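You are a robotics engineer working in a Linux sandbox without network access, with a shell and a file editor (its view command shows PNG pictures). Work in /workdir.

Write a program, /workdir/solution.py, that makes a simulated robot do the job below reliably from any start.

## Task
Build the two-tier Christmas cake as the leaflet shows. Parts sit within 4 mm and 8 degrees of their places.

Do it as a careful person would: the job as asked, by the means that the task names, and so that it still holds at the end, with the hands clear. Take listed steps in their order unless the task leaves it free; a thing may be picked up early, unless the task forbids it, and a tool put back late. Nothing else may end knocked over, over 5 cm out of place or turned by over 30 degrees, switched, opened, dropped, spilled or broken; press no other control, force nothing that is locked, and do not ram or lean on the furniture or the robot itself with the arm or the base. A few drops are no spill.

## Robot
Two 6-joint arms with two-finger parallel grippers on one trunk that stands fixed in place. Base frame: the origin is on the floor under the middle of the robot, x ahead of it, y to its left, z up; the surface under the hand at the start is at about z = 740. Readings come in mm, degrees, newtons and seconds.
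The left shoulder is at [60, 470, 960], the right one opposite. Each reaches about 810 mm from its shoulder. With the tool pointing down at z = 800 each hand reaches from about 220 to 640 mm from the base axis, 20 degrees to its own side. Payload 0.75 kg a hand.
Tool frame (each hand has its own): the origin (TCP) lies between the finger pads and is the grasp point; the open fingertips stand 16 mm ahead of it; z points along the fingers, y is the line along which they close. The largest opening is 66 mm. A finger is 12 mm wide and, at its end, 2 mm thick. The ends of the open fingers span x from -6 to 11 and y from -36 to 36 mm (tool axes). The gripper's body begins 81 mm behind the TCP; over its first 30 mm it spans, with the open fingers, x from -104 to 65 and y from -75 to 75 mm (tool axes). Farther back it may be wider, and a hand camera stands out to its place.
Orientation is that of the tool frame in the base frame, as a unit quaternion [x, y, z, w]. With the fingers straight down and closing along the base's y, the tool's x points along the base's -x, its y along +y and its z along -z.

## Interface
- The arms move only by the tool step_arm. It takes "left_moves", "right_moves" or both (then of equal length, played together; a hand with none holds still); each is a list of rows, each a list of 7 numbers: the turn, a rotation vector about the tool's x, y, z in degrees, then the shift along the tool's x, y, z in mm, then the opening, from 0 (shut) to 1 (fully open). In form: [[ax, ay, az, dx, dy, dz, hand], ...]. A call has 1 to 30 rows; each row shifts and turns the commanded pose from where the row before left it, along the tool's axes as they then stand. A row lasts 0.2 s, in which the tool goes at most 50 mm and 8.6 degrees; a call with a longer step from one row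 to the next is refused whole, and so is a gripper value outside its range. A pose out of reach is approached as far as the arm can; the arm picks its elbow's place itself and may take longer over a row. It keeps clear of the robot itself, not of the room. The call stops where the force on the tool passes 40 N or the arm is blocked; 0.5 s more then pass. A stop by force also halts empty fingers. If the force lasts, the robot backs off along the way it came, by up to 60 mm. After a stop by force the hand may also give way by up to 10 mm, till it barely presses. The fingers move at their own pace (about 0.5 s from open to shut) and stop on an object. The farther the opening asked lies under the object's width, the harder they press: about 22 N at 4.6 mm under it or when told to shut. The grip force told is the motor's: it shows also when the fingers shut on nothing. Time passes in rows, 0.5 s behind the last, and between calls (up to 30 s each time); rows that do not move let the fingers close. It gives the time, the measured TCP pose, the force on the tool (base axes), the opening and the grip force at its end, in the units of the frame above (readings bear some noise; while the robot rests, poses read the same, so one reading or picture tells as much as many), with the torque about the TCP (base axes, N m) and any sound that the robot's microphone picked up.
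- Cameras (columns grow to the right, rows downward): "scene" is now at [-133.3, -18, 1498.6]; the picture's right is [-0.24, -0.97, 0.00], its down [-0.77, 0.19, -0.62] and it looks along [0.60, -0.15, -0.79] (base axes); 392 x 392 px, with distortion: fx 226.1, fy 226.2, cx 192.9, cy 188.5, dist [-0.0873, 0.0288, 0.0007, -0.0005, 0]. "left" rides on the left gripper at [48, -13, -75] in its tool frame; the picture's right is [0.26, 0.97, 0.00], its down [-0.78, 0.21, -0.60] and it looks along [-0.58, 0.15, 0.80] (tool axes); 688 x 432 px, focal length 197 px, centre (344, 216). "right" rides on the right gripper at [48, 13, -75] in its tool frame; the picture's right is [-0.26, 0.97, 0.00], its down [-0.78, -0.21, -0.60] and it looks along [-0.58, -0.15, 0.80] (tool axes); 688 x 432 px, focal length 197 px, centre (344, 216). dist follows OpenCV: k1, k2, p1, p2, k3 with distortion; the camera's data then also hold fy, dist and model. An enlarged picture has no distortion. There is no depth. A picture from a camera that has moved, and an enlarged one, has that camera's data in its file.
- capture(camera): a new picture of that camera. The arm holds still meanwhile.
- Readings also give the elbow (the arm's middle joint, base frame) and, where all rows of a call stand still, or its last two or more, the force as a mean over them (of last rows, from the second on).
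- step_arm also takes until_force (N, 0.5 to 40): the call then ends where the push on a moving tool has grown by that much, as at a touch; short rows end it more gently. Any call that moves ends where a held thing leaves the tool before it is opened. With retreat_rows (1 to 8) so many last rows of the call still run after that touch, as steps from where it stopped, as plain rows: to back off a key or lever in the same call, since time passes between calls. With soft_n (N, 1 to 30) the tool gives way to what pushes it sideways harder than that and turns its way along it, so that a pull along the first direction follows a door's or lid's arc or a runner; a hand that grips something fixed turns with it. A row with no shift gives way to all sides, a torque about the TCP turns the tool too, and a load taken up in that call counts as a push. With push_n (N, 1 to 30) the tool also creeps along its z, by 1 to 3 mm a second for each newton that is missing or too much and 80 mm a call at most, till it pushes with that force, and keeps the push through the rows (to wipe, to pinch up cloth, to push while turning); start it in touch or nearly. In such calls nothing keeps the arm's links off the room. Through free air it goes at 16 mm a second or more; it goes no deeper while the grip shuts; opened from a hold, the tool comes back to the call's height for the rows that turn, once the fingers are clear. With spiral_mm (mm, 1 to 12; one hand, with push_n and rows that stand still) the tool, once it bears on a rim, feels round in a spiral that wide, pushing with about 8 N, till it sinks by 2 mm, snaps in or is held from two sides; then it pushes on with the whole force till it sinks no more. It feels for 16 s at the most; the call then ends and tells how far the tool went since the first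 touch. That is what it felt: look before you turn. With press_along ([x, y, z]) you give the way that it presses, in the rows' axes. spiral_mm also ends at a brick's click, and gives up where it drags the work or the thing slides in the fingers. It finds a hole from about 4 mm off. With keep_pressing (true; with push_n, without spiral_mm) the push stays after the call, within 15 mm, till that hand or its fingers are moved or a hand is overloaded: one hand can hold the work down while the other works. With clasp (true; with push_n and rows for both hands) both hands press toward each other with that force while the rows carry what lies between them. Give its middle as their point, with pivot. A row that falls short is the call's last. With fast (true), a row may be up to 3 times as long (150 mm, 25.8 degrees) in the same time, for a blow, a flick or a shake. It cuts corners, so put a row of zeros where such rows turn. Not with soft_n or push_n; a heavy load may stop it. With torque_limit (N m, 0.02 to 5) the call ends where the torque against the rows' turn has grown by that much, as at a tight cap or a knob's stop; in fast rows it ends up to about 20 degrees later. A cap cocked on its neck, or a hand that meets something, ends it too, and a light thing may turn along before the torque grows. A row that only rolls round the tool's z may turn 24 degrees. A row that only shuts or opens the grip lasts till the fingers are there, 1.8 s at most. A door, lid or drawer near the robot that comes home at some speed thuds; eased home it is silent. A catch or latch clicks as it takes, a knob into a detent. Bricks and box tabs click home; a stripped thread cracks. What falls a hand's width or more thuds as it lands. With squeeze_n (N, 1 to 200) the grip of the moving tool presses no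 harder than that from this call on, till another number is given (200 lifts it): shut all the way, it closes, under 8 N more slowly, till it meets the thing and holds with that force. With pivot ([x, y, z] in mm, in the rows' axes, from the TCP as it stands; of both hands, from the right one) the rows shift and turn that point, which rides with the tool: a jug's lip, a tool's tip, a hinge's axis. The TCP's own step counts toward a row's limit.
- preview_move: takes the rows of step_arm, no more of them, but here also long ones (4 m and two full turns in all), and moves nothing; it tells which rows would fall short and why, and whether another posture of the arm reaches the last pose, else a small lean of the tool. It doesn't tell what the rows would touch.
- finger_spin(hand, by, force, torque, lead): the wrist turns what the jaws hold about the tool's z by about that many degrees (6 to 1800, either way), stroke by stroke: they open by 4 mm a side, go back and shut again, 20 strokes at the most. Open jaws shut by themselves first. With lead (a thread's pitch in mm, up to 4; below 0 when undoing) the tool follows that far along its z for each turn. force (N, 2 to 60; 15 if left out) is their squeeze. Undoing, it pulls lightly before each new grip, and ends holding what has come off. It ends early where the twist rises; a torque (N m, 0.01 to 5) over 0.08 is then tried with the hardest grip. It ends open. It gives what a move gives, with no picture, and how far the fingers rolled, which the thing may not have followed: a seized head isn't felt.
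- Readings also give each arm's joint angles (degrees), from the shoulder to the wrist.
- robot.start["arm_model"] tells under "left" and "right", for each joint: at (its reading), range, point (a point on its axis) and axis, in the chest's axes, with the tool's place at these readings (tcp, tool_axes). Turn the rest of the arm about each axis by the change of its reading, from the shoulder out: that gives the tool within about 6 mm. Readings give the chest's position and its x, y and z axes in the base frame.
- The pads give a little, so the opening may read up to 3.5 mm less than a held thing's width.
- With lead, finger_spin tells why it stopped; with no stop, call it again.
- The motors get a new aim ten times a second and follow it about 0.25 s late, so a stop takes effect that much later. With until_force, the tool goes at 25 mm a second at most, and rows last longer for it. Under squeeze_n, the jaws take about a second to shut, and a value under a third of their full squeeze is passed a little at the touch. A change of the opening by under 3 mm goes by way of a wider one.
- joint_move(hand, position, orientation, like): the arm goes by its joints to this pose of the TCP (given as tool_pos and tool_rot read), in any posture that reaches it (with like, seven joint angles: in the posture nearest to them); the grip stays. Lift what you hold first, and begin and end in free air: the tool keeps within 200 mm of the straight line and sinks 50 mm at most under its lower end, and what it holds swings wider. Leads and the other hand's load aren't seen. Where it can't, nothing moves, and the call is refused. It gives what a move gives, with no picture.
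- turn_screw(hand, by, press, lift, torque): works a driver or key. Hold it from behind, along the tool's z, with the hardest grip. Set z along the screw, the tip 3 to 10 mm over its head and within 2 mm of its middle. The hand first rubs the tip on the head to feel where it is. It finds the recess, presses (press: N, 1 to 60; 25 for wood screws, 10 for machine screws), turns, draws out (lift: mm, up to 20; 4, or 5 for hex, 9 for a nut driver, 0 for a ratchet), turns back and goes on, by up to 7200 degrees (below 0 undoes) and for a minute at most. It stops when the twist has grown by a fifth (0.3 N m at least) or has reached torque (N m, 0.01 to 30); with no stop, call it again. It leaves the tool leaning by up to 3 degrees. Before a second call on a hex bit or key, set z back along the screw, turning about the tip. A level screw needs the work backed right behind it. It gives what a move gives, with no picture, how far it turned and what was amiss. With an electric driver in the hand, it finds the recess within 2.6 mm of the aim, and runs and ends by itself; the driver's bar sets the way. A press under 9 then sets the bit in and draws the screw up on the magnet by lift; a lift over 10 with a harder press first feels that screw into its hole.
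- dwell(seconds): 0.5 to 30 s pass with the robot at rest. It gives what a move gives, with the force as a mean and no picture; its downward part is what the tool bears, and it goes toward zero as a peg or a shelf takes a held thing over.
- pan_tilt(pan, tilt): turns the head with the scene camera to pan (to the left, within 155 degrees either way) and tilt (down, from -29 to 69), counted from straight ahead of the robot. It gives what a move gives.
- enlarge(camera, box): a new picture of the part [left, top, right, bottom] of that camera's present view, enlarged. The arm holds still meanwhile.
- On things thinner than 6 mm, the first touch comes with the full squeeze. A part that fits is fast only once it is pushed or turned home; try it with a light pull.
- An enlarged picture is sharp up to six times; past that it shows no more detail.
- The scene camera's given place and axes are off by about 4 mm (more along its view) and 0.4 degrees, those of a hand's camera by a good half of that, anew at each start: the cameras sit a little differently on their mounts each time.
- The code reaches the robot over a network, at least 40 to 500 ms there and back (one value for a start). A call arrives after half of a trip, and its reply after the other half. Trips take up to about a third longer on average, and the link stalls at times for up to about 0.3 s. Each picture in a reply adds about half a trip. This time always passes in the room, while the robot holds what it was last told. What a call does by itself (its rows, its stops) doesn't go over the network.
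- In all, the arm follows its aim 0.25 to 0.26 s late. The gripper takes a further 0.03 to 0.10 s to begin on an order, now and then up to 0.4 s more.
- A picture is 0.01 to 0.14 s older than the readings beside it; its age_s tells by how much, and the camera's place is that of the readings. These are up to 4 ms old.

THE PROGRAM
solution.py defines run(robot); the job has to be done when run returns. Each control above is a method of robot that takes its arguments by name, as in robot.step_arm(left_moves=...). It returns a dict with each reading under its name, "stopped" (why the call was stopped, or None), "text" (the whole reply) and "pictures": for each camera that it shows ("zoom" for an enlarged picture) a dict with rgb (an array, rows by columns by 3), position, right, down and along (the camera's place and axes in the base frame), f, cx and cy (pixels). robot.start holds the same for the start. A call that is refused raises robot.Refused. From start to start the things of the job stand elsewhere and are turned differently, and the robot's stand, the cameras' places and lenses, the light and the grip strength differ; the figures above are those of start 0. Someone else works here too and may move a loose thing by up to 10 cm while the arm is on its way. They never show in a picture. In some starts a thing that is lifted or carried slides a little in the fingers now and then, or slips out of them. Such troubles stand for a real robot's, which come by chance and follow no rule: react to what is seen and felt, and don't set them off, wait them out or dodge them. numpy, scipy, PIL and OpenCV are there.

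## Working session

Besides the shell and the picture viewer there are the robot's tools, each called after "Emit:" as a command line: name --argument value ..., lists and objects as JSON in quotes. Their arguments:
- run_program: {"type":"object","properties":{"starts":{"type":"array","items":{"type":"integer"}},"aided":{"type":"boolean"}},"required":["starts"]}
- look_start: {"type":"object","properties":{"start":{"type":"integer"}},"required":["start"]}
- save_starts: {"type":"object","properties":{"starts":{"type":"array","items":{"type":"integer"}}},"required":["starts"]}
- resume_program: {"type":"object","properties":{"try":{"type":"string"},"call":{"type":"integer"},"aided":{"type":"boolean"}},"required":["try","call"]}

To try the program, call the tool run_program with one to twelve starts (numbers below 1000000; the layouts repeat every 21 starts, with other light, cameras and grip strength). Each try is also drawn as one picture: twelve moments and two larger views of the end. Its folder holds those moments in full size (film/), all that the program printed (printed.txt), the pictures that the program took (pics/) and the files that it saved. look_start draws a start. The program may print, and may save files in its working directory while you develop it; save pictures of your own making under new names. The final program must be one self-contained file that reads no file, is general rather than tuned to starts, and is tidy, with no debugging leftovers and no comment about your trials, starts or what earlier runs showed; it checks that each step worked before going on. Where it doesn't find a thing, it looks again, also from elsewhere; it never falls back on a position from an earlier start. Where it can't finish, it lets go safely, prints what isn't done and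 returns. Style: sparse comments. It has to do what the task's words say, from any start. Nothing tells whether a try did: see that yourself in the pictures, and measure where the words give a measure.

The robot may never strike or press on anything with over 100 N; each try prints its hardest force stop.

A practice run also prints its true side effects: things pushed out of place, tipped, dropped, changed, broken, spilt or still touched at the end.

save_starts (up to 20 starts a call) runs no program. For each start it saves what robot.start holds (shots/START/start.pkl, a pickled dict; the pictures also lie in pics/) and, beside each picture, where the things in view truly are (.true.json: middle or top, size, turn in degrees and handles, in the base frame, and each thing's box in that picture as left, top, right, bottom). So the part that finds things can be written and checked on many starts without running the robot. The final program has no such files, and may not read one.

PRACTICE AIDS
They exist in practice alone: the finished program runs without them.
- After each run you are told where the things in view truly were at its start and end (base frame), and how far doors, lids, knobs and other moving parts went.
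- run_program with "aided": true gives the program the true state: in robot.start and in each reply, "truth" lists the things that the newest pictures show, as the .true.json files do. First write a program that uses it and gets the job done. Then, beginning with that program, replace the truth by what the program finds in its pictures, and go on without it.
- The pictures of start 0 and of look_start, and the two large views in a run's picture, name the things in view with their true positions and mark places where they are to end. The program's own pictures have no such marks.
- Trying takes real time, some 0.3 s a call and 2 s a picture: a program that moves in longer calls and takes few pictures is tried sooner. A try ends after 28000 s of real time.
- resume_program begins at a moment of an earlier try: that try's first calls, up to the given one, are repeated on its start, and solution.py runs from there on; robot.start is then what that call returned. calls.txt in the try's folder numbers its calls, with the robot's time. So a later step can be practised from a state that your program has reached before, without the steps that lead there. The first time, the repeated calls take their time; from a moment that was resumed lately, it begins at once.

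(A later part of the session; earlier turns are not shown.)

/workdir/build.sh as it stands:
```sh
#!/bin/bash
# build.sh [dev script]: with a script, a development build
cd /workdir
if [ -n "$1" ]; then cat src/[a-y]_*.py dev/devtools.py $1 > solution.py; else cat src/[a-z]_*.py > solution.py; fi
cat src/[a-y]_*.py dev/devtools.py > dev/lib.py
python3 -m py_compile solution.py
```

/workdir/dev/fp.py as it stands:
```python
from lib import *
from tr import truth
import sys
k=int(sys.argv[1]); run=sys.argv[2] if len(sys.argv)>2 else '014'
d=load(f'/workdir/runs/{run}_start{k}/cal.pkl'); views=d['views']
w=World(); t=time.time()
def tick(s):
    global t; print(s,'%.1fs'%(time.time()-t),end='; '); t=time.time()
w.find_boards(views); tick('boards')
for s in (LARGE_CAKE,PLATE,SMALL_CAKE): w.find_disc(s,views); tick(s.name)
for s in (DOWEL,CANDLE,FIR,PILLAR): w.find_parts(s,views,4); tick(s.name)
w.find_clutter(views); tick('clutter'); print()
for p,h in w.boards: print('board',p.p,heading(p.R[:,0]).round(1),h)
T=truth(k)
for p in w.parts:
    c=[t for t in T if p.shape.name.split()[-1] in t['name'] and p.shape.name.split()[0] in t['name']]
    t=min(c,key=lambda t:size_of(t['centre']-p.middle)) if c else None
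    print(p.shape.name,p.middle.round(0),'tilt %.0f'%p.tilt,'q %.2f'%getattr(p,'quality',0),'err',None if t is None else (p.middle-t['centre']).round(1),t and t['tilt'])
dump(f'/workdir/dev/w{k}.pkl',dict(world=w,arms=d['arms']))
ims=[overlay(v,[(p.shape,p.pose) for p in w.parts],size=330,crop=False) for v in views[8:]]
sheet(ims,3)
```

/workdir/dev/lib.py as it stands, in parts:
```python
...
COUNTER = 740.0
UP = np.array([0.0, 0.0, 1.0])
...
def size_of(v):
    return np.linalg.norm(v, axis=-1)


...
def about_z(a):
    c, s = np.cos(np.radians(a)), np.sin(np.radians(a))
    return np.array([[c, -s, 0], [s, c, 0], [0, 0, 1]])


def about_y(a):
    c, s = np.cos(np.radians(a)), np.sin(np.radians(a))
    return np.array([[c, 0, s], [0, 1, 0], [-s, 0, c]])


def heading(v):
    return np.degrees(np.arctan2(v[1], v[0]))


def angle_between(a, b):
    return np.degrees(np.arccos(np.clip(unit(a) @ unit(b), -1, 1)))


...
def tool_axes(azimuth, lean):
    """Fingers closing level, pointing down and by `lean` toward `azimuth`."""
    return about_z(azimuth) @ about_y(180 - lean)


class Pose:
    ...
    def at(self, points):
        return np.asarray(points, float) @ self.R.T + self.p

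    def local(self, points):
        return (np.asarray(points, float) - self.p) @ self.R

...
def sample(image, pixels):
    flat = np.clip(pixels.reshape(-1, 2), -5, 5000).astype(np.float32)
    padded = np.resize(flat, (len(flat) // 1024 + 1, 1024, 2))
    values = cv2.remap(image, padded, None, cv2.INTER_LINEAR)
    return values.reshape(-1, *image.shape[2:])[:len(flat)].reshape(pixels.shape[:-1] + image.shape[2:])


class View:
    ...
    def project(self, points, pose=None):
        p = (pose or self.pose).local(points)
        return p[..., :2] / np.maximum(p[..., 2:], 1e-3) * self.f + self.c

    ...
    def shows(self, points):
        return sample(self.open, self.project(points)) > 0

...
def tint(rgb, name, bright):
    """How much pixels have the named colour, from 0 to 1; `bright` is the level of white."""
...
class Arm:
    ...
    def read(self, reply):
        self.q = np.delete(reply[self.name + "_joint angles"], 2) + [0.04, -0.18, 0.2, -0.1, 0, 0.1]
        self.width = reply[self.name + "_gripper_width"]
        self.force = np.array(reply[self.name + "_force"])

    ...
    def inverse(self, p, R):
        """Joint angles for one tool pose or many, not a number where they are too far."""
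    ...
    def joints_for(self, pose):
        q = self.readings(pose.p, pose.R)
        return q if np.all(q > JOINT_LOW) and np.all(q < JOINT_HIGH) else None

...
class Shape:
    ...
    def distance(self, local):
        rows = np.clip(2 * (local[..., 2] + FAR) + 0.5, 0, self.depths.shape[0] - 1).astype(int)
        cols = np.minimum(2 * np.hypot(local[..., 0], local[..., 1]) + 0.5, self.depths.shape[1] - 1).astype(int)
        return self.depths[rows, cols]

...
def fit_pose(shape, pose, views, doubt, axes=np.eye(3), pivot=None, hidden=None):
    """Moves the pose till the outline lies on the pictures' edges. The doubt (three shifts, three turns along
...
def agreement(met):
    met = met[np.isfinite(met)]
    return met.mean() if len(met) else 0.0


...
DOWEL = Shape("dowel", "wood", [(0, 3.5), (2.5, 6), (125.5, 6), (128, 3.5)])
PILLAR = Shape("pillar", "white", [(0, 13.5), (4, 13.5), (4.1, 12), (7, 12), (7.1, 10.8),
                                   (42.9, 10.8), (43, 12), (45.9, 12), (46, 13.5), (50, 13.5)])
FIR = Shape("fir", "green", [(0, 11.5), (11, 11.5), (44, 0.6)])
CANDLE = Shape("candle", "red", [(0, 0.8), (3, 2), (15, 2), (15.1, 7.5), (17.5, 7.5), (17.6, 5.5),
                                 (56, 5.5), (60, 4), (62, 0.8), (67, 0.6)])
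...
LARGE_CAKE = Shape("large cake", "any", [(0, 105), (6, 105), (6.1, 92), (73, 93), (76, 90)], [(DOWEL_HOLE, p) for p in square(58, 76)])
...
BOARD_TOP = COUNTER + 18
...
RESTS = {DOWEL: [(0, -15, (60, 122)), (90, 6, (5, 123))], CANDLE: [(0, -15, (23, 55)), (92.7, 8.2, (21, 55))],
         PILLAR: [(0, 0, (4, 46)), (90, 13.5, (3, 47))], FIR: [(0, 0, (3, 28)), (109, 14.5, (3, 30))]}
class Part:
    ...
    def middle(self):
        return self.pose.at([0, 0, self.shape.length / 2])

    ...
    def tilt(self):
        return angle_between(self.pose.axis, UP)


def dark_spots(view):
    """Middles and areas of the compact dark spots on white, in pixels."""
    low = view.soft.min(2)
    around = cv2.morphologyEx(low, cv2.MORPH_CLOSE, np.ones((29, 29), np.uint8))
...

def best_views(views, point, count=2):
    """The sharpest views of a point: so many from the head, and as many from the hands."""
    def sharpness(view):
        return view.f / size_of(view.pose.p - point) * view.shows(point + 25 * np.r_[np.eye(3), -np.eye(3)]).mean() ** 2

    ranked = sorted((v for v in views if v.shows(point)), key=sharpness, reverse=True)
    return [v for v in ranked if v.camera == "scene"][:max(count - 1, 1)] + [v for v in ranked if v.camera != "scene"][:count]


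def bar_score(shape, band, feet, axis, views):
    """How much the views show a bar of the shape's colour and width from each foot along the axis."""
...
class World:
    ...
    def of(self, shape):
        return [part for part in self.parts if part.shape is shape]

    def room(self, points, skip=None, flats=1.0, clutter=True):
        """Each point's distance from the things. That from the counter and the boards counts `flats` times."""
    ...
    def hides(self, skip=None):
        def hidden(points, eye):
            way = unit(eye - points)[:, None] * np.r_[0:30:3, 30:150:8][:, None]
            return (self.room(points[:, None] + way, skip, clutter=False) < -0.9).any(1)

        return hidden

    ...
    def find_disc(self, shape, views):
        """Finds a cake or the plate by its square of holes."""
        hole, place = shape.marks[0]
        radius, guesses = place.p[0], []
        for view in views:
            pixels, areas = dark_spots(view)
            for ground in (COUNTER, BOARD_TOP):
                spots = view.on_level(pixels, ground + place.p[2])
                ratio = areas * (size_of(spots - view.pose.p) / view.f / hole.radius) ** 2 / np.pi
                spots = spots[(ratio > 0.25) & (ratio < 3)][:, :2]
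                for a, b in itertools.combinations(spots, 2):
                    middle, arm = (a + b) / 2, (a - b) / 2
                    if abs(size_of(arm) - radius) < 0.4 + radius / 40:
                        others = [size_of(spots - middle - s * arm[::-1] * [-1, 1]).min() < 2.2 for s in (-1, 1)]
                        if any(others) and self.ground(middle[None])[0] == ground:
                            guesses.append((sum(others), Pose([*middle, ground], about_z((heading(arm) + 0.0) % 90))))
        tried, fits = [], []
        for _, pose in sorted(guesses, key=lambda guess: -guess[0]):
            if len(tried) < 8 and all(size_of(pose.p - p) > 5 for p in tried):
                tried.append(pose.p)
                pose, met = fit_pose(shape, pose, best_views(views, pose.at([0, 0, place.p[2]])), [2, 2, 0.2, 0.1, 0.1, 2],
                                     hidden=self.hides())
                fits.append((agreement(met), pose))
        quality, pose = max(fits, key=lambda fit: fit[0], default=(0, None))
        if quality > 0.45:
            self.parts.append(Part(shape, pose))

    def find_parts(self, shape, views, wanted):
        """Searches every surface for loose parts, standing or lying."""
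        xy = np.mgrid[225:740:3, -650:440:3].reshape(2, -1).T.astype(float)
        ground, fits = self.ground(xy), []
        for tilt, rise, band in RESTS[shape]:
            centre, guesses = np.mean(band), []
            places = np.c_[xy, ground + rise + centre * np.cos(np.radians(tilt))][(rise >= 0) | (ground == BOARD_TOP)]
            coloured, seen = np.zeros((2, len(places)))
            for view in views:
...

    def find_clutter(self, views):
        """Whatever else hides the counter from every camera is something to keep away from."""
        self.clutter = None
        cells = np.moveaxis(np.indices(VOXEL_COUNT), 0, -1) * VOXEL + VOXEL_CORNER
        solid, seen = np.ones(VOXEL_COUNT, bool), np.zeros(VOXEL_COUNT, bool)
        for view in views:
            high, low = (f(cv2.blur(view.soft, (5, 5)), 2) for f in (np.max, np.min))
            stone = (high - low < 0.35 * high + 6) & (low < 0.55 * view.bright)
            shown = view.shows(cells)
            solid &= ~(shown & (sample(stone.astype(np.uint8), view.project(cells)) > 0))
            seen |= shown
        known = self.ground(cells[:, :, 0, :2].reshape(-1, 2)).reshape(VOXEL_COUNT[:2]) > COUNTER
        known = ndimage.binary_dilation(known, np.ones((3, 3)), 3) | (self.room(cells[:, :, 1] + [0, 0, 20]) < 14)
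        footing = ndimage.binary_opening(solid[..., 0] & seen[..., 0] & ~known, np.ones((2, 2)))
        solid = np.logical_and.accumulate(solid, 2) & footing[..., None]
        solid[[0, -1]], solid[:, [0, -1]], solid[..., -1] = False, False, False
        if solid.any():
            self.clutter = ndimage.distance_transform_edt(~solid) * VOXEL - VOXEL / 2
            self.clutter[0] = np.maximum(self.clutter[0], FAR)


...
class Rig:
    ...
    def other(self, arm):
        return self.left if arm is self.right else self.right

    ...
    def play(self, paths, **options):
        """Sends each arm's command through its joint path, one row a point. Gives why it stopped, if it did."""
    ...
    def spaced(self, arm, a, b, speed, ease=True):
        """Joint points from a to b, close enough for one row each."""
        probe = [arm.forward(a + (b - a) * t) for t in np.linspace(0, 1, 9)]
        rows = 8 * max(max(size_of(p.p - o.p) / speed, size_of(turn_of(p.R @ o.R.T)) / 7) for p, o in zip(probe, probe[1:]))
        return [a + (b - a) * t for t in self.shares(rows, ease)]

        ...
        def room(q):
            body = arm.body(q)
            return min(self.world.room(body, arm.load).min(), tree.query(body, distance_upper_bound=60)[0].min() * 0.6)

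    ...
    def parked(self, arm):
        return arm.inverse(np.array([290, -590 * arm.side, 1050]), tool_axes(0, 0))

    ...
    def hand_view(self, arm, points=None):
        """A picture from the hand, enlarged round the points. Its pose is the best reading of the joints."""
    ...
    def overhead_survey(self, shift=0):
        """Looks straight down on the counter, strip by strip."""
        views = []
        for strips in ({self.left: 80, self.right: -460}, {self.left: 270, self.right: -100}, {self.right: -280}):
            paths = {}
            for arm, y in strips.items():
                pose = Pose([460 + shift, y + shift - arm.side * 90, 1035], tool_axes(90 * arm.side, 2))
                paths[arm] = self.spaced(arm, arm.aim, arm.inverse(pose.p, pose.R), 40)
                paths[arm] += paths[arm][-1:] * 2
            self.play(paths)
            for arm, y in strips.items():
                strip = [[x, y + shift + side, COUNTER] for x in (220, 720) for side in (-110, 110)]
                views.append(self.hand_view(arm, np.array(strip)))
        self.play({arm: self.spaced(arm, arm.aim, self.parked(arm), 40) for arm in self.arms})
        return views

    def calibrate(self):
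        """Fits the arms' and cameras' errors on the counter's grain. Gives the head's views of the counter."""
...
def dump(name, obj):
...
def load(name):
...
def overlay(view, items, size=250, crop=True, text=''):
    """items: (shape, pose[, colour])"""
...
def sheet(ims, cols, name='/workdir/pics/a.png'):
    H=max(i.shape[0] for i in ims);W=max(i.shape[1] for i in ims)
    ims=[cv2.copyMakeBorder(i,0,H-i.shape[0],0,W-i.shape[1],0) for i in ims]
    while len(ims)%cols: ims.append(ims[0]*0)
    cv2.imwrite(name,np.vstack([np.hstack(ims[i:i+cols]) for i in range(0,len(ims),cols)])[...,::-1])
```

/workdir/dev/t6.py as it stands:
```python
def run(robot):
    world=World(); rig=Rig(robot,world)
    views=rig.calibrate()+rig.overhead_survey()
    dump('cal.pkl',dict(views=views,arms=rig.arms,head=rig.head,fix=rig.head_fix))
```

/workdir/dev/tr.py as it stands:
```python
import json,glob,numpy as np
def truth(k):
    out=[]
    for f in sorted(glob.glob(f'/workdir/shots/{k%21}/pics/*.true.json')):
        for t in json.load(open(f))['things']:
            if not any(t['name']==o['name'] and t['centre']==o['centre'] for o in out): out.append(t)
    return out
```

View /workdir/pics/a.png

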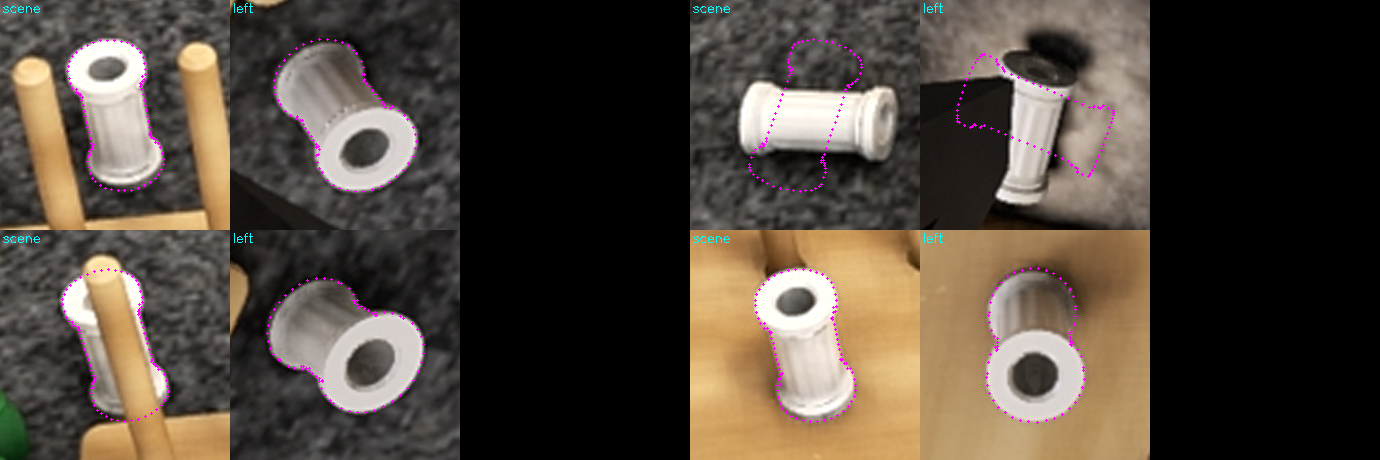

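```bash
cd /workdir && python3 - <<'E'
import re
s=open('src/e_world.py').read()
a=s.index('    def find_parts('); b=s.index('    def find_clutter')
s=s[:a]+'''    def guesses(self, shape, rest, views):
        """Poses in which the views may show a part that rests in this way, the likeliest first."""
        tilt, rise, band = rest
        xy = np.mgrid[225:740:3, -650:440:3].reshape(2, -1).T.astype(float)
        ground, centre, guesses = self.ground(xy), np.mean(band), []
        places = np.c_[xy, ground + rise + centre * np.cos(np.radians(tilt))][(rise >= 0) | (ground == BOARD_TOP)]
        coloured, seen = np.zeros((2, len(places)))
        for view in views:
            share = cv2.dilate(tint(view.soft, shape.colour, view.bright), np.ones((9, 9), np.uint8))
            shown = view.shows(places)
            coloured, seen = coloured + shown * sample(share, view.project(places)), seen + shown
        places = places[coloured > 0.45 * np.maximum(seen, 1)]
        places = places[self.room(places, clutter=False) > 2]
        yaws = {DOWEL: range(0, 180, 4), PILLAR: range(0, 180, 15)}.get(shape, range(0, 360, 15))
        for R in [about_z(yaw) @ about_y(tilt) for yaw in yaws] if tilt else [np.eye(3)]:
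            feet = places - centre * R[:, 2]
            score = bar_score(shape, band, feet, R[:, 2], views)
            guesses += [(score[i], places[i], Pose(feet[i], R)) for i in np.argsort(-score)[:300] if score[i] > 0.15]
        kept = []
        for _, place, pose in sorted(guesses, key=lambda guess: -guess[0]):
            if len(kept) < 14 and all(size_of(place - p) > (22 if tilt else 8) or pose.axis @ o.axis < 0 for p, o in kept):
                kept.append((place, pose))
        return [pose for _, pose in kept]

    def quality(self, part, band, views, met):
        """How well the views bear out a part at its pose."""
        line = part.pose.at(np.outer(np.linspace(*band, 5), UP))
        clear = [view for view in views if self.hides(part)(line, view.pose.p).mean() < 0.3]
        bar = bar_score(part.shape, band, part.pose.p[None], part.pose.axis, clear)[0]
        return agreement(met) * min(1, 0.3 + 1.4 * bar) * min(1, 0.5 + 0.25 * np.isfinite(met).sum())

    def find_parts(self, shape, views, wanted):
        """Searches every surface for loose parts, standing or lying."""
        def best(least):
            chosen = []
            for quality, part in sorted(fits, key=lambda fit: -fit[0]):
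                if quality > least and not any(part.overlaps(other) for other in self.parts + chosen):
                    chosen.append(part)
            return chosen[:wanted]

        fits = []
        for rest in RESTS[shape]:
            for pose in self.guesses(shape, rest, views) if len(best(0.62)) < wanted else []:
                near = best_views(views, pose.at([0, 0, np.mean(rest[2])]))
                sway = 2.5 if shape is CANDLE else 0.5
                pose, met = fit_pose(shape, pose, near, [3, 3, 0.5, sway, sway, 6 if rest[0] else 0.1], hidden=self.hides())
                part = Part(shape, pose)
                fits.append((self.quality(part, rest[2], near, met), part))
        self.fits = fits
        self.parts += best(0.4)

'''+s[b:]
s=s.replace('''        return angle_between(self.pose.axis, UP)
''','''        return angle_between(self.pose.axis, UP)

    def overlaps(self, other):
        core = self.pose.at(np.outer(np.linspace(0.3, 0.9, 7), [0, 0, self.shape.length]))
        return other.shape.distance(other.pose.local(core)).min() < 2
''').replace('(heading(arm) + 0.0) % 90','heading(arm) % 90').replace('def best_views(views, point, count=2):\n    """The sharpest views of a point: so many from the head, and as many from the hands."""','def best_views(views, point):\n    """The sharpest views of a point: one from the head, three from the hands."""').replace('[:max(count - 1, 1)]','[:1]').replace('!= "scene"][:count]','!= "scene"][:3]')
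open('src/e_world.py','w').write(s)
s=open('src/f_rig.py').read()
a=s.index('        for strips in ('); b=s.index('        self.play({arm: self.spaced(arm, arm.aim, self.parked(arm), 40) for arm in self.arms})\n        return views\n\n    def calibrate')
s=s[:a]+'''        for i, lefts in enumerate([(-20,), (90,), (200,), (310,), (), ()]):
            strips = dict(zip((self.right, self.left), (-520 + 115 * i, *lefts)))
            paths = {}
            for arm, y in strips.items():
                pose = Pose([460 + 45 * (-1) ** (i + shift), y - arm.side * 90, 1035], tool_axes(90 * arm.side, 2))
                paths[arm] = self.spaced(arm, arm.aim, arm.inverse(pose.p, pose.R), 40)
                paths[arm] += paths[arm][-1:] * 2
            self.play(paths)
            for arm, y in strips.items():
                views.append(self.hand_view(arm, np.array([[x, y + side, COUNTER] for x in (220, 720) for side in (-110, 110)])))
'''+s[b:]
open('src/f_rig.py','w').write(s)
s=open('dev/fp.py').read()
s=s.replace("for s in (DOWEL,CANDLE,FIR,PILLAR): w.find_parts(s,views,4); tick(s.name)","""Q=[]
for s in (DOWEL,CANDLE,FIR,PILLAR):
    w.find_parts(s,views,4); tick(s.name)
    for q,p in w.fits: p.quality=q
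    rej=sorted([(round(float(q),2),p.middle.round().astype(int).tolist(),round(p.tilt)) for q,p in w.fits if p not in w.parts and not any(p.overlaps(o) for o in w.parts)],reverse=True)[:1]
    Q.append((s.name,rej))
del w.fits""")
a=s.index('for p,h in w.boards'); b=s.index("dump(f'")
s=s[:a]+'''T=truth(k); off=w.of(LARGE_CAKE)[0].middle-T[0]['centre']
print('boards',len(w.boards),'off',off,'discs',[(p.middle.round().astype(int).tolist()) for p in w.parts[1:3]])
for name,rej in Q:
    L=[]
    for p in w.parts:
        if p.shape.name==name:
            e=min(size_of(t['centre']+off-p.middle) for t in T if name in t['name'])
            L.append('q%.2f e%.1f t%.0f'%(p.quality,e,p.tilt))
    print(name,L,'rej',rej)
'''+s[b:]
open('dev/fp.py','w').write(s)
E
./build.sh dev/t6.py; cd dev; python3 - <<'E'
from lib import *
import pickle
st=pickle.load(open('../shots/0/start.pkl','rb'))
L,R=Arm('left',st),Arm('right',st)
for sh in (0,1):
  for i,lefts in enumerate([(-20,), (90,), (200,), (310,), (), ()]):
    for arm,y in zip((R,L),(-520+115*i,*lefts)):
        pose = Pose([460 + 45 * (-1) ** (i + sh), y - arm.side * 90, 1035], tool_axes(90 * arm.side, 2))
        print(arm.name,y,arm.inverse(pose.p,pose.R).round(),arm.joints_for(pose) is not None)
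E
for k in 0 13; do python3 fp.py $k; done
```

```text
right -520 [ -18.   22.   64.    2.   94. -108.] True
left -20 [41. nan nan nan nan nan] False
right -405 [ -5.  -0.  95.   2.  85. -95.] True
left 90 [ 39.  19.  69.   2.  91. -51.] True
right -290 [ 11.  19.  70.   2.  91. -79.] True
left 200 [ 21.  24.  61.   2.  94. -69.] True
right -175 [ 29.   9.  83.   2.  87. -61.] True
left 310 [ 10.   0.  95.   2.  85. -80.] True
right -60 [35. nan nan nan nan nan] False
right 55 [50. nan nan nan nan nan] False
right -520 [ -22.    5.   89.    2.   87. -113.] True
left -20 [ 48.  41.  32.   1. 106. -42.] True
right -405 [ -4.  17.  72.   2.  91. -94.] True
left 90 [ 32.  40.  34.   2. 105. -57.] True
right -290 [ 13.   1.  94.   2.  85. -77.] True
left 200 [ 26.   7.  86.   2.  86. -64.] True
right -175 [ 24.  27.  57.   2.  96. -66.] True
left 310 [  8.  18.  71.   2.  91. -82.] True
right -60 [ 41.  23.  62.   2.  93. -48.] True
right 55 [44. nan nan nan nan nan] False
boards 0.3s; large cake 0.3s; tier plate 0.2s; small cake 0.2s; dowel 0.6s; candle 0.5s; fir 1.4s; pillar 4.0s; clutter 0.6s; 
boards 2 off [-6.39  1.78 -0.16] discs [[412, -545, 770], [296, -124, 765]]
dowel ['q0.81 e0.7 t0', 'q0.80 e0.7 t0', 'q0.78 e0.7 t0', 'q0.75 e0.6 t0'] rej [(0.54, [557, 3, 807], 0)]
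candle ['q0.68 e4.4 t1', 'q0.67 e0.9 t2', 'q0.67 e0.8 t2', 'q0.65 e55.4 t1'] rej [(0.44, [325, 2, 777], 0)]
fir ['q0.83 e0.6 t109', 'q0.77 e0.6 t0', 'q0.76 e1.3 t0', 'q0.62 e1.3 t0'] rej [(0.25, [577, 223, 762], 0)]
pillar ['q0.85 e0.7 t0', 'q0.84 e0.6 t0', 'q0.82 e1.7 t90', 'q0.48 e390.0 t90'] rej [(0.43, [697, -391, 754], 90)]
boards 0.4s; large cake 0.4s; tier plate 0.3s; small cake 0.3s; dowel 0.5s; candle 0.7s; fir 2.1s; pillar 6.3s; clutter 0.9s; 
boards 2 off [ 2.34 -1.4  -0.23] discs [[528, -475, 770], [370, -158, 765]]
dowel ['q0.84 e0.4 t0', 'q0.83 e0.5 t0', 'q0.82 e0.5 t0', 'q0.65 e0.8 t0'] rej [(0.62, [591, 1, 807], 0)]
candle ['q0.70 e2.0 t1', 'q0.70 e1.9 t1', 'q0.69 e2.0 t1', 'q0.66 e53.9 t2'] rej [(0.08, [408, 163, 776], 0)]
fir ['q0.86 e0.8 t0', 'q0.83 e1.0 t0', 'q0.73 e1.0 t0', 'q0.48 e24.5 t0'] rej [(0.24, [604, 246, 762], 0)]
pillar ['q0.94 e1.8 t90', 'q0.87 e1.4 t0', 'q0.86 e1.0 t0', 'q0.71 e3.0 t90'] rej [(0.45, [727, -177, 753], 90)]
```

```bash
cd /workdir && python3 - <<'E'
s=open('src/f_rig.py').read()
a=s.index('        for i, lefts in enumerate('); b=s.index('        self.play({arm: self.spaced(arm, arm.aim, self.parked(arm), 40) for arm in self.arms})\n        return views\n\n    def calibrate')
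s=s[:a]+'''        for places in zip([(530, -520), (400, -410), (530, -300), (400, -190), (440, -80)],
                          [(420, -10), (500, 95), (380, 170), (540, 230), (440, 330)]):
            paths = {}
            for arm, (x, y) in zip((self.right, self.left), places):
                pose = Pose([x - shift, y - arm.side * (90 + shift), 1035], tool_axes(90 * arm.side, 2))
                paths[arm] = self.spaced(arm, arm.aim, arm.inverse(pose.p, pose.R), 40)
                paths[arm] += paths[arm][-1:] * 2
            self.play(paths)
            for arm, (_, y) in zip((self.right, self.left), places):
                views.append(self.hand_view(arm, np.array([[x, y + side, COUNTER] for x in (220, 720) for side in (-110, 110)])))
'''+s[b:]
open('src/f_rig.py','w').write(s)
E
./build.sh dev/t6.py; cd dev; python3 - <<'E'
from lib import *
import pickle
st=pickle.load(open('../shots/0/start.pkl','rb'))
L,R=Arm('left',st),Arm('right',st)
for places in zip([(530, -520), (400, -410), (530, -300), (400, -190), (440, -80)],
                          [(420, -10), (500, 95), (380, 170), (540, 230), (440, 330)]):
    for arm,(x,y) in zip((R,L),places):
        pose = Pose([x, y - arm.side * 90, 1035], tool_axes(90 * arm.side, 2))
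        print(arm.name,y,arm.inverse(pose.p,pose.R).round(),arm.joints_for(pose) is not None)
E
```

```text
right -520 [ -17.   28.   54.    2.   98. -107.] True
left -10 [ 47.  39.  35.   1. 104. -43.] True
right -410 [ -6.  -3.  99.   2.  85. -96.] True
left 95 [ 32.  37.  39.   2. 103. -57.] True
right -300 [  9.  24.  61.   2.  94. -81.] True
left 170 [ 32.   4.  90.   2.  85. -58.] True
right -190 [ 28.   5.  88.   2.  85. -62.] True
left 230 [ 17.  31.  50.   2.  98. -73.] True
right -80 [ 38.  25.  60.   2.  94. -52.] True
left 330 [  6.   4.  89.   2.  86. -84.] True
```

Emit:
run_program --starts '[0,13,16,10,14,19]'

```text
start 0: the program ran to its end; ended at 102 s after 53 calls; force stops 0; side effects: none; picture: runs/015_start0/film.png
truly, at the start (base frame, mm): large iced cake middle [486.0, -165.0, 778.0], turned -93.0 degrees; cake dowel middle [550.0, 158.0, 807.0], turned -90.0 degrees; cake pillar middle [633.0, 94.0, 765.0], turned -99.0 degrees; sugar fir middle [269.0, 214.0, 762.0], turned 161.0 degrees; cake candle middle [338.0, 158.0, 776.0], turned -90.0 degrees; cake dowel middle [550.0, 106.0, 807.0], turned -90.0 degrees; cake pillar middle [359.0, 238.0, 752.0], turned -10.0 degrees; sugar fir middle [511.0, 239.0, 748.0], turned 45.0 degrees; cake candle middle [338.0, 106.0, 776.0], turned -90.0 degrees; cake dowel middle [550.0, 54.0, 807.0], turned -90.0 degrees; cake pillar middle [620.0, 178.0, 765.0], turned 33.0 degrees; sugar fir middle [598.0, 224.0, 762.0], turned -168.0 degrees; cake candle middle [340.0, 56.0, 776.0], turned -90.0 degrees; cake dowel middle [550.0, 2.0, 807.0], turned -90.0 degrees; cake pillar middle [491.0, 95.0, 783.0], turned -172.0 degrees; sugar fir middle [557.0, 215.0,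 762.0], turned -169.0 degrees
truly, at the end (base frame, mm): large iced cake middle [486.0, -165.0, 778.0], turned -93.0 degrees; cake dowel middle [550.0, 158.0, 807.0], turned -90.0 degrees; cake pillar middle [633.0, 94.0, 765.0], turned -99.0 degrees; sugar fir middle [269.0, 214.0, 762.0], turned 161.0 degrees; cake candle middle [338.0, 158.0, 776.0], turned -90.0 degrees; cake dowel middle [550.0, 106.0, 807.0], turned -90.0 degrees; cake pillar middle [359.0, 238.0, 752.0], turned -10.0 degrees; sugar fir middle [511.0, 239.0, 748.0], turned 45.0 degrees; cake candle middle [338.0, 106.0, 776.0], turned -90.0 degrees; cake dowel middle [550.0, 54.0, 807.0], turned -90.0 degrees; cake pillar middle [620.0, 178.0, 765.0], turned 33.0 degrees; sugar fir middle [598.0, 224.0, 762.0], turned -168.0 degrees; cake candle middle [340.0, 56.0, 776.0], turned -90.0 degrees; cake dowel middle [550.0, 2.0, 807.0], turned -90.0 degrees; cake pillar middle [491.0, 95.0, 783.0], turned -172.0 degrees; sugar fir middle [557.0, 215.0, 762.0], turned -169.0 degrees
calibrated on 16 pictures, misfit 0.19 px

start 13: the program ran to its end; ended at 78 s after 53 calls; force stops 0; side effects: none; picture: runs/015_start13/film.png
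truly, at the start (base frame, mm): large iced cake middle [541.0, -180.0, 778.0], turned -89.0 degrees; cake dowel middle [600.0, 158.0, 807.0], turned -90.0 degrees; cake pillar middle [406.0, 211.0, 765.0], turned -157.0 degrees; sugar fir middle [658.0, 31.0, 762.0], turned 4.0 degrees; cake candle middle [388.0, 158.0, 776.0], turned -90.0 degrees; cake dowel middle [600.0, 106.0, 807.0], turned -90.0 degrees; cake pillar middle [313.0, -31.0, 751.0], turned -87.0 degrees; sugar fir middle [466.0, 236.0, 762.0], turned 169.0 degrees; cake candle middle [388.0, 106.0, 776.0], turned -90.0 degrees; cake dowel middle [600.0, 54.0, 807.0], turned -90.0 degrees; cake pillar middle [648.0, 217.0, 752.0], turned -35.0 degrees; sugar fir middle [612.0, 256.0, 762.0], turned -103.0 degrees; cake candle middle [390.0, 56.0, 776.0], turned -90.0 degrees; cake dowel middle [600.0, 2.0, 807.0], turned -90.0 degrees; cake pillar middle [392.0, -264.0, 765.0], turned -173.0 degrees; sugar fir middle [558.0, 90.0, 780.0], turned -74.0 degrees
truly, at the end (base frame, mm): large iced cake middle [541.0, -180.0, 778.0], turned -89.0 degrees; cake dowel middle [600.0, 158.0, 807.0], turned -90.0 degrees; cake pillar middle [406.0, 211.0, 765.0], turned -157.0 degrees; sugar fir middle [658.0, 31.0, 762.0], turned 4.0 degrees; cake candle middle [388.0, 158.0, 776.0], turned -90.0 degrees; cake dowel middle [600.0, 106.0, 807.0], turned -90.0 degrees; cake pillar middle [313.0, -31.0, 751.0], turned -87.0 degrees; sugar fir middle [466.0, 236.0, 762.0], turned 169.0 degrees; cake candle middle [388.0, 106.0, 776.0], turned -90.0 degrees; cake dowel middle [600.0, 54.0, 807.0], turned -90.0 degrees; cake pillar middle [648.0, 217.0, 752.0], turned -35.0 degrees; sugar fir middle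 [612.0, 256.0, 762.0], turned -103.0 degrees; cake candle middle [390.0, 56.0, 776.0], turned -90.0 degrees; cake dowel middle [600.0, 2.0, 807.0], turned -90.0 degrees; cake pillar middle [392.0, -264.0, 765.0], turned -173.0 degrees; sugar fir middle [558.0, 90.0, 780.0], turned -74.0 degrees
calibrated on 16 pictures, misfit 0.16 px

start 16: the program ran to its end; ended at 91 s after 53 calls; force stops 0; side effects: none; picture: runs/015_start16/film.png
truly, at the start (base frame, mm): large iced cake middle [530.0, -167.0, 778.0], turned -90.0 degrees; cake dowel middle [572.0, 152.0, 807.0], turned -91.0 degrees; cake pillar middle [653.0, 67.0, 752.0], turned -101.0 degrees; sugar fir middle [659.0, 145.0, 748.0], turned 54.0 degrees; cake candle middle [361.0, 154.0, 776.0], turned -90.0 degrees; cake dowel middle [572.0, 100.0, 807.0], turned -91.0 degrees; cake pillar middle [434.0, 23.0, 783.0], turned -91.0 degrees; sugar fir middle [360.0, 219.0, 762.0], turned -171.0 degrees; cake candle middle [360.0, 102.0, 776.0], turned -90.0 degrees; cake dowel middle [571.0, 48.0, 807.0], turned -91.0 degrees; cake pillar middle [314.0, 219.0, 765.0], turned -89.0 degrees; sugar fir middle [259.0, -5.0, 748.0], turned 85.0 degrees; cake candle middle [362.0, 52.0, 776.0], turned -91.0 degrees; cake dowel middle [571.0, -4.0, 807.0], turned -91.0 degrees; cake pillar middle [631.0, 191.0, 765.0], turned 126.0 degrees; sugar fir middle [350.0, -96.0, 762.0], turned -27.0 degrees
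truly, at the end (base frame, mm): large iced cake middle [530.0, -167.0, 778.0], turned -90.0 degrees; cake dowel middle [572.0, 152.0, 807.0], turned -91.0 degrees; cake pillar middle [653.0, 67.0, 752.0], turned -101.0 degrees; sugar fir middle [659.0, 145.0, 748.0], turned 54.0 degrees; cake candle middle [361.0, 154.0, 776.0], turned -90.0 degrees; cake dowel middle [572.0, 100.0, 807.0], turned -91.0 degrees; cake pillar middle [434.0, 23.0, 783.0], turned -91.0 degrees; sugar fir middle [360.0, 219.0, 762.0], turned -171.0 degrees; cake candle middle [360.0, 102.0, 776.0], turned -90.0 degrees; cake dowel middle [571.0, 48.0, 807.0], turned -91.0 degrees; cake pillar middle [314.0, 219.0, 765.0], turned -89.0 degrees; sugar fir middle [259.0, -5.0, 748.0], turned 85.0 degrees; cake candle middle [362.0, 52.0, 776.0], turned -91.0 degrees; cake dowel middle [571.0, -4.0, 807.0], turned -91.0 degrees; cake pillar middle [631.0, 191.0, 765.0], turned 126.0 degrees; sugar fir middle [350.0, -96.0, 762.0], turned -27.0 degrees
calibrated on 16 pictures, misfit 0.15 px

start 10: the program ran to its end; ended at 82 s after 53 calls; force stops 0; side effects: none; picture: runs/015_start10/film.png
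truly, at the start (base frame, mm): large iced cake middle [565.0, -67.0, 778.0], turned -88.0 degrees; cake dowel middle [600.0, 258.0, 807.0], turned -90.0 degrees; cake pillar middle [535.0, 144.0, 783.0], turned -174.0 degrees; sugar fir middle [311.0, 280.0, 762.0], turned 65.0 degrees; cake candle middle [388.0, 258.0, 776.0], turned -90.0 degrees; cake dowel middle [600.0, 206.0, 807.0], turned -90.0 degrees; cake pillar middle [630.0, 337.0, 765.0], turned 46.0 degrees; sugar fir middle [428.0, 173.0, 780.0], turned -123.0 degrees; cake candle middle [388.0, 206.0, 776.0], turned -90.0 degrees; cake dowel middle [600.0, 154.0, 807.0], turned -90.0 degrees; cake pillar middle [344.0, 30.0, 765.0], turned 116.0 degrees; sugar fir middle [540.0, 325.0, 762.0], turned 174.0 degrees; cake candle middle [390.0, 156.0, 776.0], turned -90.0 degrees; cake dowel middle [600.0, 102.0, 807.0], turned -90.0 degrees; cake pillar middle [678.0, 141.0, 765.0], turned -77.0 degrees; sugar fir middle [317.0, 221.0, 762.0], turned -11.0 degrees
truly, at the end (base frame, mm): large iced cake middle [565.0, -67.0, 778.0], turned -88.0 degrees; cake dowel middle [600.0, 258.0, 807.0], turned -90.0 degrees; cake pillar middle [535.0, 144.0, 783.0], turned -174.0 degrees; sugar fir middle [311.0, 280.0, 762.0], turned 65.0 degrees; cake candle middle [388.0, 258.0, 776.0], turned -90.0 degrees; cake dowel middle [600.0, 206.0, 807.0], turned -90.0 degrees; cake pillar middle [630.0, 337.0, 765.0], turned 46.0 degrees; sugar fir middle [428.0, 173.0, 780.0], turned -123.0 degrees; cake candle middle [388.0, 206.0, 776.0], turned -90.0 degrees; cake dowel middle [600.0, 154.0, 807.0], turned -90.0 degrees; cake pillar middle [344.0, 30.0, 765.0], turned 116.0 degrees; sugar fir middle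 [540.0, 325.0, 762.0], turned 174.0 degrees; cake candle middle [390.0, 156.0, 776.0], turned -90.0 degrees; cake dowel middle [600.0, 102.0, 807.0], turned -90.0 degrees; cake pillar middle [678.0, 141.0, 765.0], turned -77.0 degrees; sugar fir middle [317.0, 221.0, 762.0], turned -11.0 degrees
calibrated on 15 pictures, misfit 0.17 px

start 14: the program ran to its end; ended at 81 s after 53 calls; force stops 0; side effects: none; picture: runs/015_start14/film.png
truly, at the start (base frame, mm): large iced cake middle [557.0, -274.0, 778.0], turned -94.0 degrees; cake dowel middle [600.0, 58.0, 807.0], turned -90.0 degrees; cake pillar middle [348.0, -171.0, 765.0], turned -78.0 degrees; sugar fir middle [672.0, 67.0, 762.0], turned -90.0 degrees; cake candle middle [388.0, 58.0, 776.0], turned -90.0 degrees; cake dowel middle [600.0, 6.0, 807.0], turned -90.0 degrees; cake pillar middle [502.0, 146.0, 765.0], turned -108.0 degrees; sugar fir middle [554.0, 56.0, 780.0], turned 64.0 degrees; cake candle middle [388.0, 6.0, 776.0], turned -90.0 degrees; cake dowel middle [600.0, -46.0, 807.0], turned -90.0 degrees; cake pillar middle [399.0, 108.0, 765.0], turned 127.0 degrees; sugar fir middle [448.0, -6.0, 780.0], turned -54.0 degrees; cake candle middle [390.0, -44.0, 776.0], turned -90.0 degrees; cake dowel middle [600.0, -98.0, 807.0], turned -90.0 degrees; cake pillar middle [314.0, 10.0, 765.0], turned 147.0 degrees; sugar fir middle [353.0, 146.0, 762.0], turned -170.0 degrees
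truly, at the end (base frame, mm): large iced cake middle [557.0, -274.0, 778.0], turned -94.0 degrees; cake dowel middle [600.0, 58.0, 807.0], turned -90.0 degrees; cake pillar middle [348.0, -171.0, 765.0], turned -78.0 degrees; sugar fir middle [672.0, 67.0, 762.0], turned -90.0 degrees; cake dowel middle [600.0, 6.0, 807.0], turned -90.0 degrees; cake pillar middle [502.0, 146.0, 765.0], turned -108.0 degrees; sugar fir middle [554.0, 56.0, 780.0], turned 64.0 degrees; cake dowel middle [600.0, -46.0, 807.0], turned -90.0 degrees; cake pillar middle [399.0, 108.0, 765.0], turned 127.0 degrees; sugar fir middle [448.0, -6.0, 780.0], turned -54.0 degrees; cake dowel middle [600.0, -98.0, 807.0], turned -90.0 degrees; cake pillar middle [314.0, 10.0, 765.0], turned 147.0 degrees; sugar fir middle [353.0, 146.0, 762.0], turned -170.0 degrees; tier plate middle [583.0, -545.0, 770.0], turned -137.0 degrees; small iced cake middle [351.0, -326.0, 765.0], turned -19.0 degrees; plate board middle [502.0, -541.0, 749.0], turned -81.0 degrees
calibrated on 16 pictures, misfit 0.18 px

start 19: the program ran to its end; ended at 87 s after 53 calls; force stops 0; side effects: none; picture: runs/015_start19/film.png
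truly, at the start (base frame, mm): large iced cake middle [517.0, -108.0, 778.0], turned -93.0 degrees; cake dowel middle [550.0, 208.0, 807.0], turned -90.0 degrees; cake pillar middle [615.0, 137.0, 765.0], turned 139.0 degrees; sugar fir middle [288.0, 247.0, 762.0], turned 169.0 degrees; cake candle middle [338.0, 208.0, 776.0], turned -90.0 degrees; cake dowel middle [550.0, 156.0, 807.0], turned -90.0 degrees; cake pillar middle [426.0, 170.0, 783.0], turned 147.0 degrees; sugar fir middle [586.0, 187.0, 780.0], turned -74.0 degrees; cake candle middle [338.0, 156.0, 776.0], turned -90.0 degrees; cake dowel middle [550.0, 104.0, 807.0], turned -90.0 degrees; cake pillar middle [274.0, 8.0, 752.0], turned 113.0 degrees; sugar fir middle [276.0, 144.0, 762.0], turned -35.0 degrees; cake candle middle [340.0, 106.0, 776.0], turned -90.0 degrees; cake dowel middle [550.0, 52.0, 807.0], turned -90.0 degrees; cake pillar middle [536.0, 291.0, 765.0], turned -124.0 degrees; sugar fir middle [281.0, 84.0, 762.0], turned -97.0 degrees
truly, at the end (base frame, mm): large iced cake middle [517.0, -108.0, 778.0], turned -93.0 degrees; cake dowel middle [550.0, 208.0, 807.0], turned -90.0 degrees; cake pillar middle [615.0, 137.0, 765.0], turned 139.0 degrees; sugar fir middle [288.0, 247.0, 762.0], turned 169.0 degrees; cake candle middle [338.0, 208.0, 776.0], turned -90.0 degrees; cake dowel middle [550.0, 156.0, 807.0], turned -90.0 degrees; cake pillar middle [426.0, 170.0, 783.0], turned 147.0 degrees; sugar fir middle [586.0, 187.0, 780.0], turned -74.0 degrees; cake candle middle [338.0, 156.0, 776.0], turned -90.0 degrees; cake dowel middle [550.0, 104.0, 807.0], turned -90.0 degrees; cake pillar middle [274.0, 8.0, 752.0], turned 113.0 degrees; sugar fir middle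 [276.0, 144.0, 762.0], turned -35.0 degrees; cake candle middle [340.0, 106.0, 776.0], turned -90.0 degrees; cake dowel middle [550.0, 52.0, 807.0], turned -90.0 degrees; cake pillar middle [536.0, 291.0, 765.0], turned -124.0 degrees; sugar fir middle [281.0, 84.0, 762.0], turned -97.0 degrees
calibrated on 16 pictures, misfit 0.16 px
```

```bash
cd /workdir/dev; (for k in 0 13 16; do python3 fp.py $k 015; done > /tmp/o1) & (for k in 10 14 19; do python3 fp.py $k 015; done > /tmp/o2); wait; cat /tmp/o1 /tmp/o2
```

```text
boards 0.6s; large cake 0.6s; tier plate 0.5s; small cake 0.8s; dowel 2.4s; candle 2.9s; fir 5.6s; pillar 11.4s; clutter 1.4s; 
boards 2 off [-6.5   1.53 -0.17] discs [[412, -545, 770], [296, -125, 765]]
dowel ['q0.83 e0.6 t0', 'q0.79 e0.5 t0', 'q0.78 e0.4 t0', 'q0.75 e0.4 t0'] rej [(0.57, [561, 3, 807], 0)]
candle ['q0.67 e0.8 t2', 'q0.67 e54.8 t2', 'q0.66 e0.9 t2', 'q0.64 e0.8 t2'] rej [(0.12, [317, 154, 777], 0)]
fir ['q0.85 e1.0 t109', 'q0.81 e0.6 t0', 'q0.79 e0.6 t0', 'q0.72 e0.9 t0'] rej [(0.11, [620, 232, 747], 109)]
pillar ['q0.88 e1.4 t90', 'q0.83 e0.6 t0', 'q0.80 e0.7 t0', 'q0.46 e405.0 t90'] rej [(0.44, [681, -192, 753], 90)]
boards 0.6s; large cake 0.5s; tier plate 0.6s; small cake 1.4s; dowel 1.2s; candle 1.4s; fir 4.5s; pillar 9.4s; clutter 1.3s; 
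boards 2 off [ 2.11 -1.33 -0.17] discs [[528, -475, 770], [370, -158, 765]]
dowel ['q0.86 e0.8 t0', 'q0.86 e0.2 t0', 'q0.83 e0.5 t0', 'q0.65 e0.5 t0'] rej [(0.62, [591, 1, 807], 0)]
candle ['q0.69 e1.0 t1', 'q0.67 e1.3 t3', 'q0.66 e1.8 t2', 'q0.63 e54.0 t1'] rej [(0.08, [408, 163, 776], 0)]
fir ['q0.88 e1.3 t0', 'q0.88 e1.2 t0', 'q0.84 e1.7 t0', 'q0.44 e23.2 t109'] rej [(0.36, [654, 32, 780], 0)]
pillar ['q0.95 e1.8 t90', 'q0.89 e1.1 t0', 'q0.88 e1.0 t0', 'q0.57 e2.6 t90'] rej [(0.48, [729, -197, 753], 90)]
boards 0.5s; large cake 0.6s; tier plate 0.4s; small cake 0.9s; dowel 1.3s; candle 1.3s; fir 3.0s; pillar 8.0s; clutter 1.0s; 
boards 2 off [ 5.   -2.4  -0.16] discs [[386, -407, 770], [338, -201, 765]]
dowel ['q0.84 e1.2 t0', 'q0.83 e1.5 t0', 'q0.82 e0.9 t0', 'q0.67 e1.1 t0'] rej [(0.6, [594, -6, 807], 0)]
candle ['q0.72 e1.7 t4', 'q0.71 e1.4 t3', 'q0.69 e1.5 t0', 'q0.67 e54.3 t1'] rej [(0.11, [380, 158, 776], 2)]
fir ['q0.82 e1.1 t0', 'q0.81 e1.6 t0', 'q0.80 e1.4 t109', 'q0.73 e2.8 t109'] rej [(0.37, [642, 146, 762], 0)]
pillar ['q0.90 e1.4 t0', 'q0.89 e1.1 t0', 'q0.80 e1.3 t0', 'q0.73 e1.6 t90'] rej [(0.45, [694, -390, 753], 90)]
boards 0.7s; large cake 0.5s; tier plate 0.6s; small cake 0.7s; dowel 2.5s; candle 2.6s; fir 2.3s; pillar 2.8s; clutter 1.3s; 
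boards 2 off [-0.63 -4.93 -0.08] discs [[386, -345, 770], [380, -79, 765]]
dowel ['q0.85 e2.4 t0', 'q0.80 e3.0 t0', 'q0.78 e2.3 t0', 'q0.77 e2.4 t0'] rej [(0.52, [617, 152, 807], 0)]
candle ['q0.71 e2.6 t1', 'q0.71 e54.4 t2', 'q0.71 e2.9 t2', 'q0.67 e3.4 t4'] rej [(0.16, [381, 147, 777], 3)]
fir ['q0.88 e2.7 t0', 'q0.86 e3.7 t0', 'q0.78 e2.8 t0', 'q0.74 e2.4 t0'] rej []
pillar ['q0.93 e3.7 t0', 'q0.86 e2.7 t0', 'q0.83 e2.7 t0', 'q0.83 e2.0 t0'] rej [(0.16, [703, 140, 765], 0)]
boards 0.8s; large cake 0.6s; tier plate 0.5s; small cake 0.6s; dowel 0.9s; candle 1.4s; fir 3.5s; pillar 2.5s; clutter 1.4s; 
boards 2 off [-1.56  1.51 -0.15] discs [[581, -543, 770], [350, -324, 765]]
dowel ['q0.82 e0.7 t0', 'q0.79 e0.7 t0', 'q0.63 e0.8 t0', 'q0.62 e0.8 t0'] rej [(0.46, [612, -98, 807], 0)]
candle ['q0.68 e1.3 t0', 'q0.67 e1.1 t3', 'q0.65 e54.4 t2', 'q0.63 e1.0 t1'] rej [(0.1, [398, -99, 776], 0)]
fir ['q0.86 e0.8 t0', 'q0.82 e0.8 t0', 'q0.75 e0.9 t0', 'q0.52 e21.2 t0'] rej [(0.16, [676, 68, 762], 0)]
pillar ['q0.96 e0.8 t0', 'q0.85 e0.8 t0', 'q0.84 e0.7 t0', 'q0.75 e0.7 t0'] rej [(0.22, [225, -648, 765], 0)]
boards 0.8s; large cake 0.7s; tier plate 0.6s; small cake 0.8s; dowel 2.8s; candle 1.8s; fir 1.9s; pillar 7.3s; clutter 1.7s; 
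boards 2 off [ 3.27 -0.53 -0.18] discs [[472, -491, 770], [318, -137, 765]]
dowel ['q0.86 e1.2 t0', 'q0.84 e0.7 t0', 'q0.77 e1.0 t0', 'q0.73 e1.0 t0'] rej [(0.45, [541, 153, 807], 0)]
candle ['q0.73 e0.9 t3', 'q0.71 e0.8 t2', 'q0.71 e55.5 t1', 'q0.69 e0.8 t2'] rej [(0.21, [331, 152, 776], 1)]
fir ['q0.85 e0.7 t0', 'q0.80 e1.0 t0', 'q0.77 e2.1 t0', 'q0.76 e0.9 t0'] rej [(0.26, [608, 193, 762], 0)]
pillar ['q0.92 e1.4 t0', 'q0.86 e1.1 t0', 'q0.81 e1.0 t0', 'q0.76 e1.4 t90'] rej [(0.43, [689, -135, 753], 90)]
```

```bash
cd /workdir/dev; cat > fq.py <<'E'
from lib import *
from tr import truth
ims=[]
for k,shape,c in [(0,PILLAR,[620,178,765]),(13,FIR,[658,31,762]),(14,FIR,[672,67,762])]:
    views=load(f'/workdir/runs/015_start{k}/cal.pkl')['views']
    w=load(f'w{k}.pkl')['world']
    off=w.of(LARGE_CAKE)[0].middle-truth(k)[0]['centre']; off[2]=0
    w.parts=[p for p in w.parts if p.shape is not shape]
    pose=Pose(np.array(c)+off-UP*shape.length/2)
    band=RESTS[shape][0][2]
    near=[v for v in views if v.shows(pose.p)]
    bars=[bar_score(shape,band,pose.p[None],pose.axis,[v])[0]*1.4 for v in near]
    p2,met=fit_pose(shape,pose,best_views(views,pose.p),[3,3,.5,.5,.5,6],hidden=w.hides())
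    print(np.array(bars),met,p2.p-pose.p,w.quality(Part(shape,p2),band,best_views(views,pose.p),met))
    print([g.p[:2].round().tolist() for g in w.guesses(shape,RESTS[shape][0],views)])
    ims+=[overlay(v,[(shape,p2)],size=200,text=v.camera) for v in near[:6]]+[np.zeros((200,200,3),np.uint8)]*(6-len(near))
sheet(ims,6)
E
python3 fq.py
```

```text
[0.   0.   0.   0.   0.4  0.72 0.49 0.41 0.  ] [0.88 0.96 0.79 0.91] [ 0.59 -0.45  0.25] 0.8793029156194536
[[624.0, 94.0], [633.0, 94.0], [483.0, 97.0], [348.0, 226.0], [354.0, 244.0], [354.0, 235.0], [615.0, 94.0], [357.0, 256.0], [681.0, -47.0], [729.0, -452.0], [642.0, 400.0], [669.0, -47.0], [660.0, 397.0], [573.0, 397.0]]
[0.98 0.   0.39 0.  ] [0.86 0.4  0.58  nan] [ 1.28 -0.53  0.09] 0.18371748018832432
[[468.0, 232.0], [561.0, 88.0], [615.0, 253.0], [474.0, 238.0], [606.0, 253.0], [624.0, 256.0], [552.0, 88.0], [600.0, 247.0], [666.0, 28.0], [462.0, 238.0], [654.0, 31.0], [459.0, 229.0], [558.0, 97.0], [645.0, 28.0]]
[0.   0.98] [0.3  0.91] [ 3.24 -0.01  0.08] 0.1823167127855657
[[552.0, 58.0], [447.0, -5.0], [348.0, 148.0], [357.0, 151.0], [543.0, 61.0], [447.0, 4.0], [561.0, 58.0], [663.0, 70.0], [678.0, 67.0], [438.0, -5.0], [348.0, 139.0], [549.0, 67.0], [339.0, 142.0], [351.0, 157.0]]
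```

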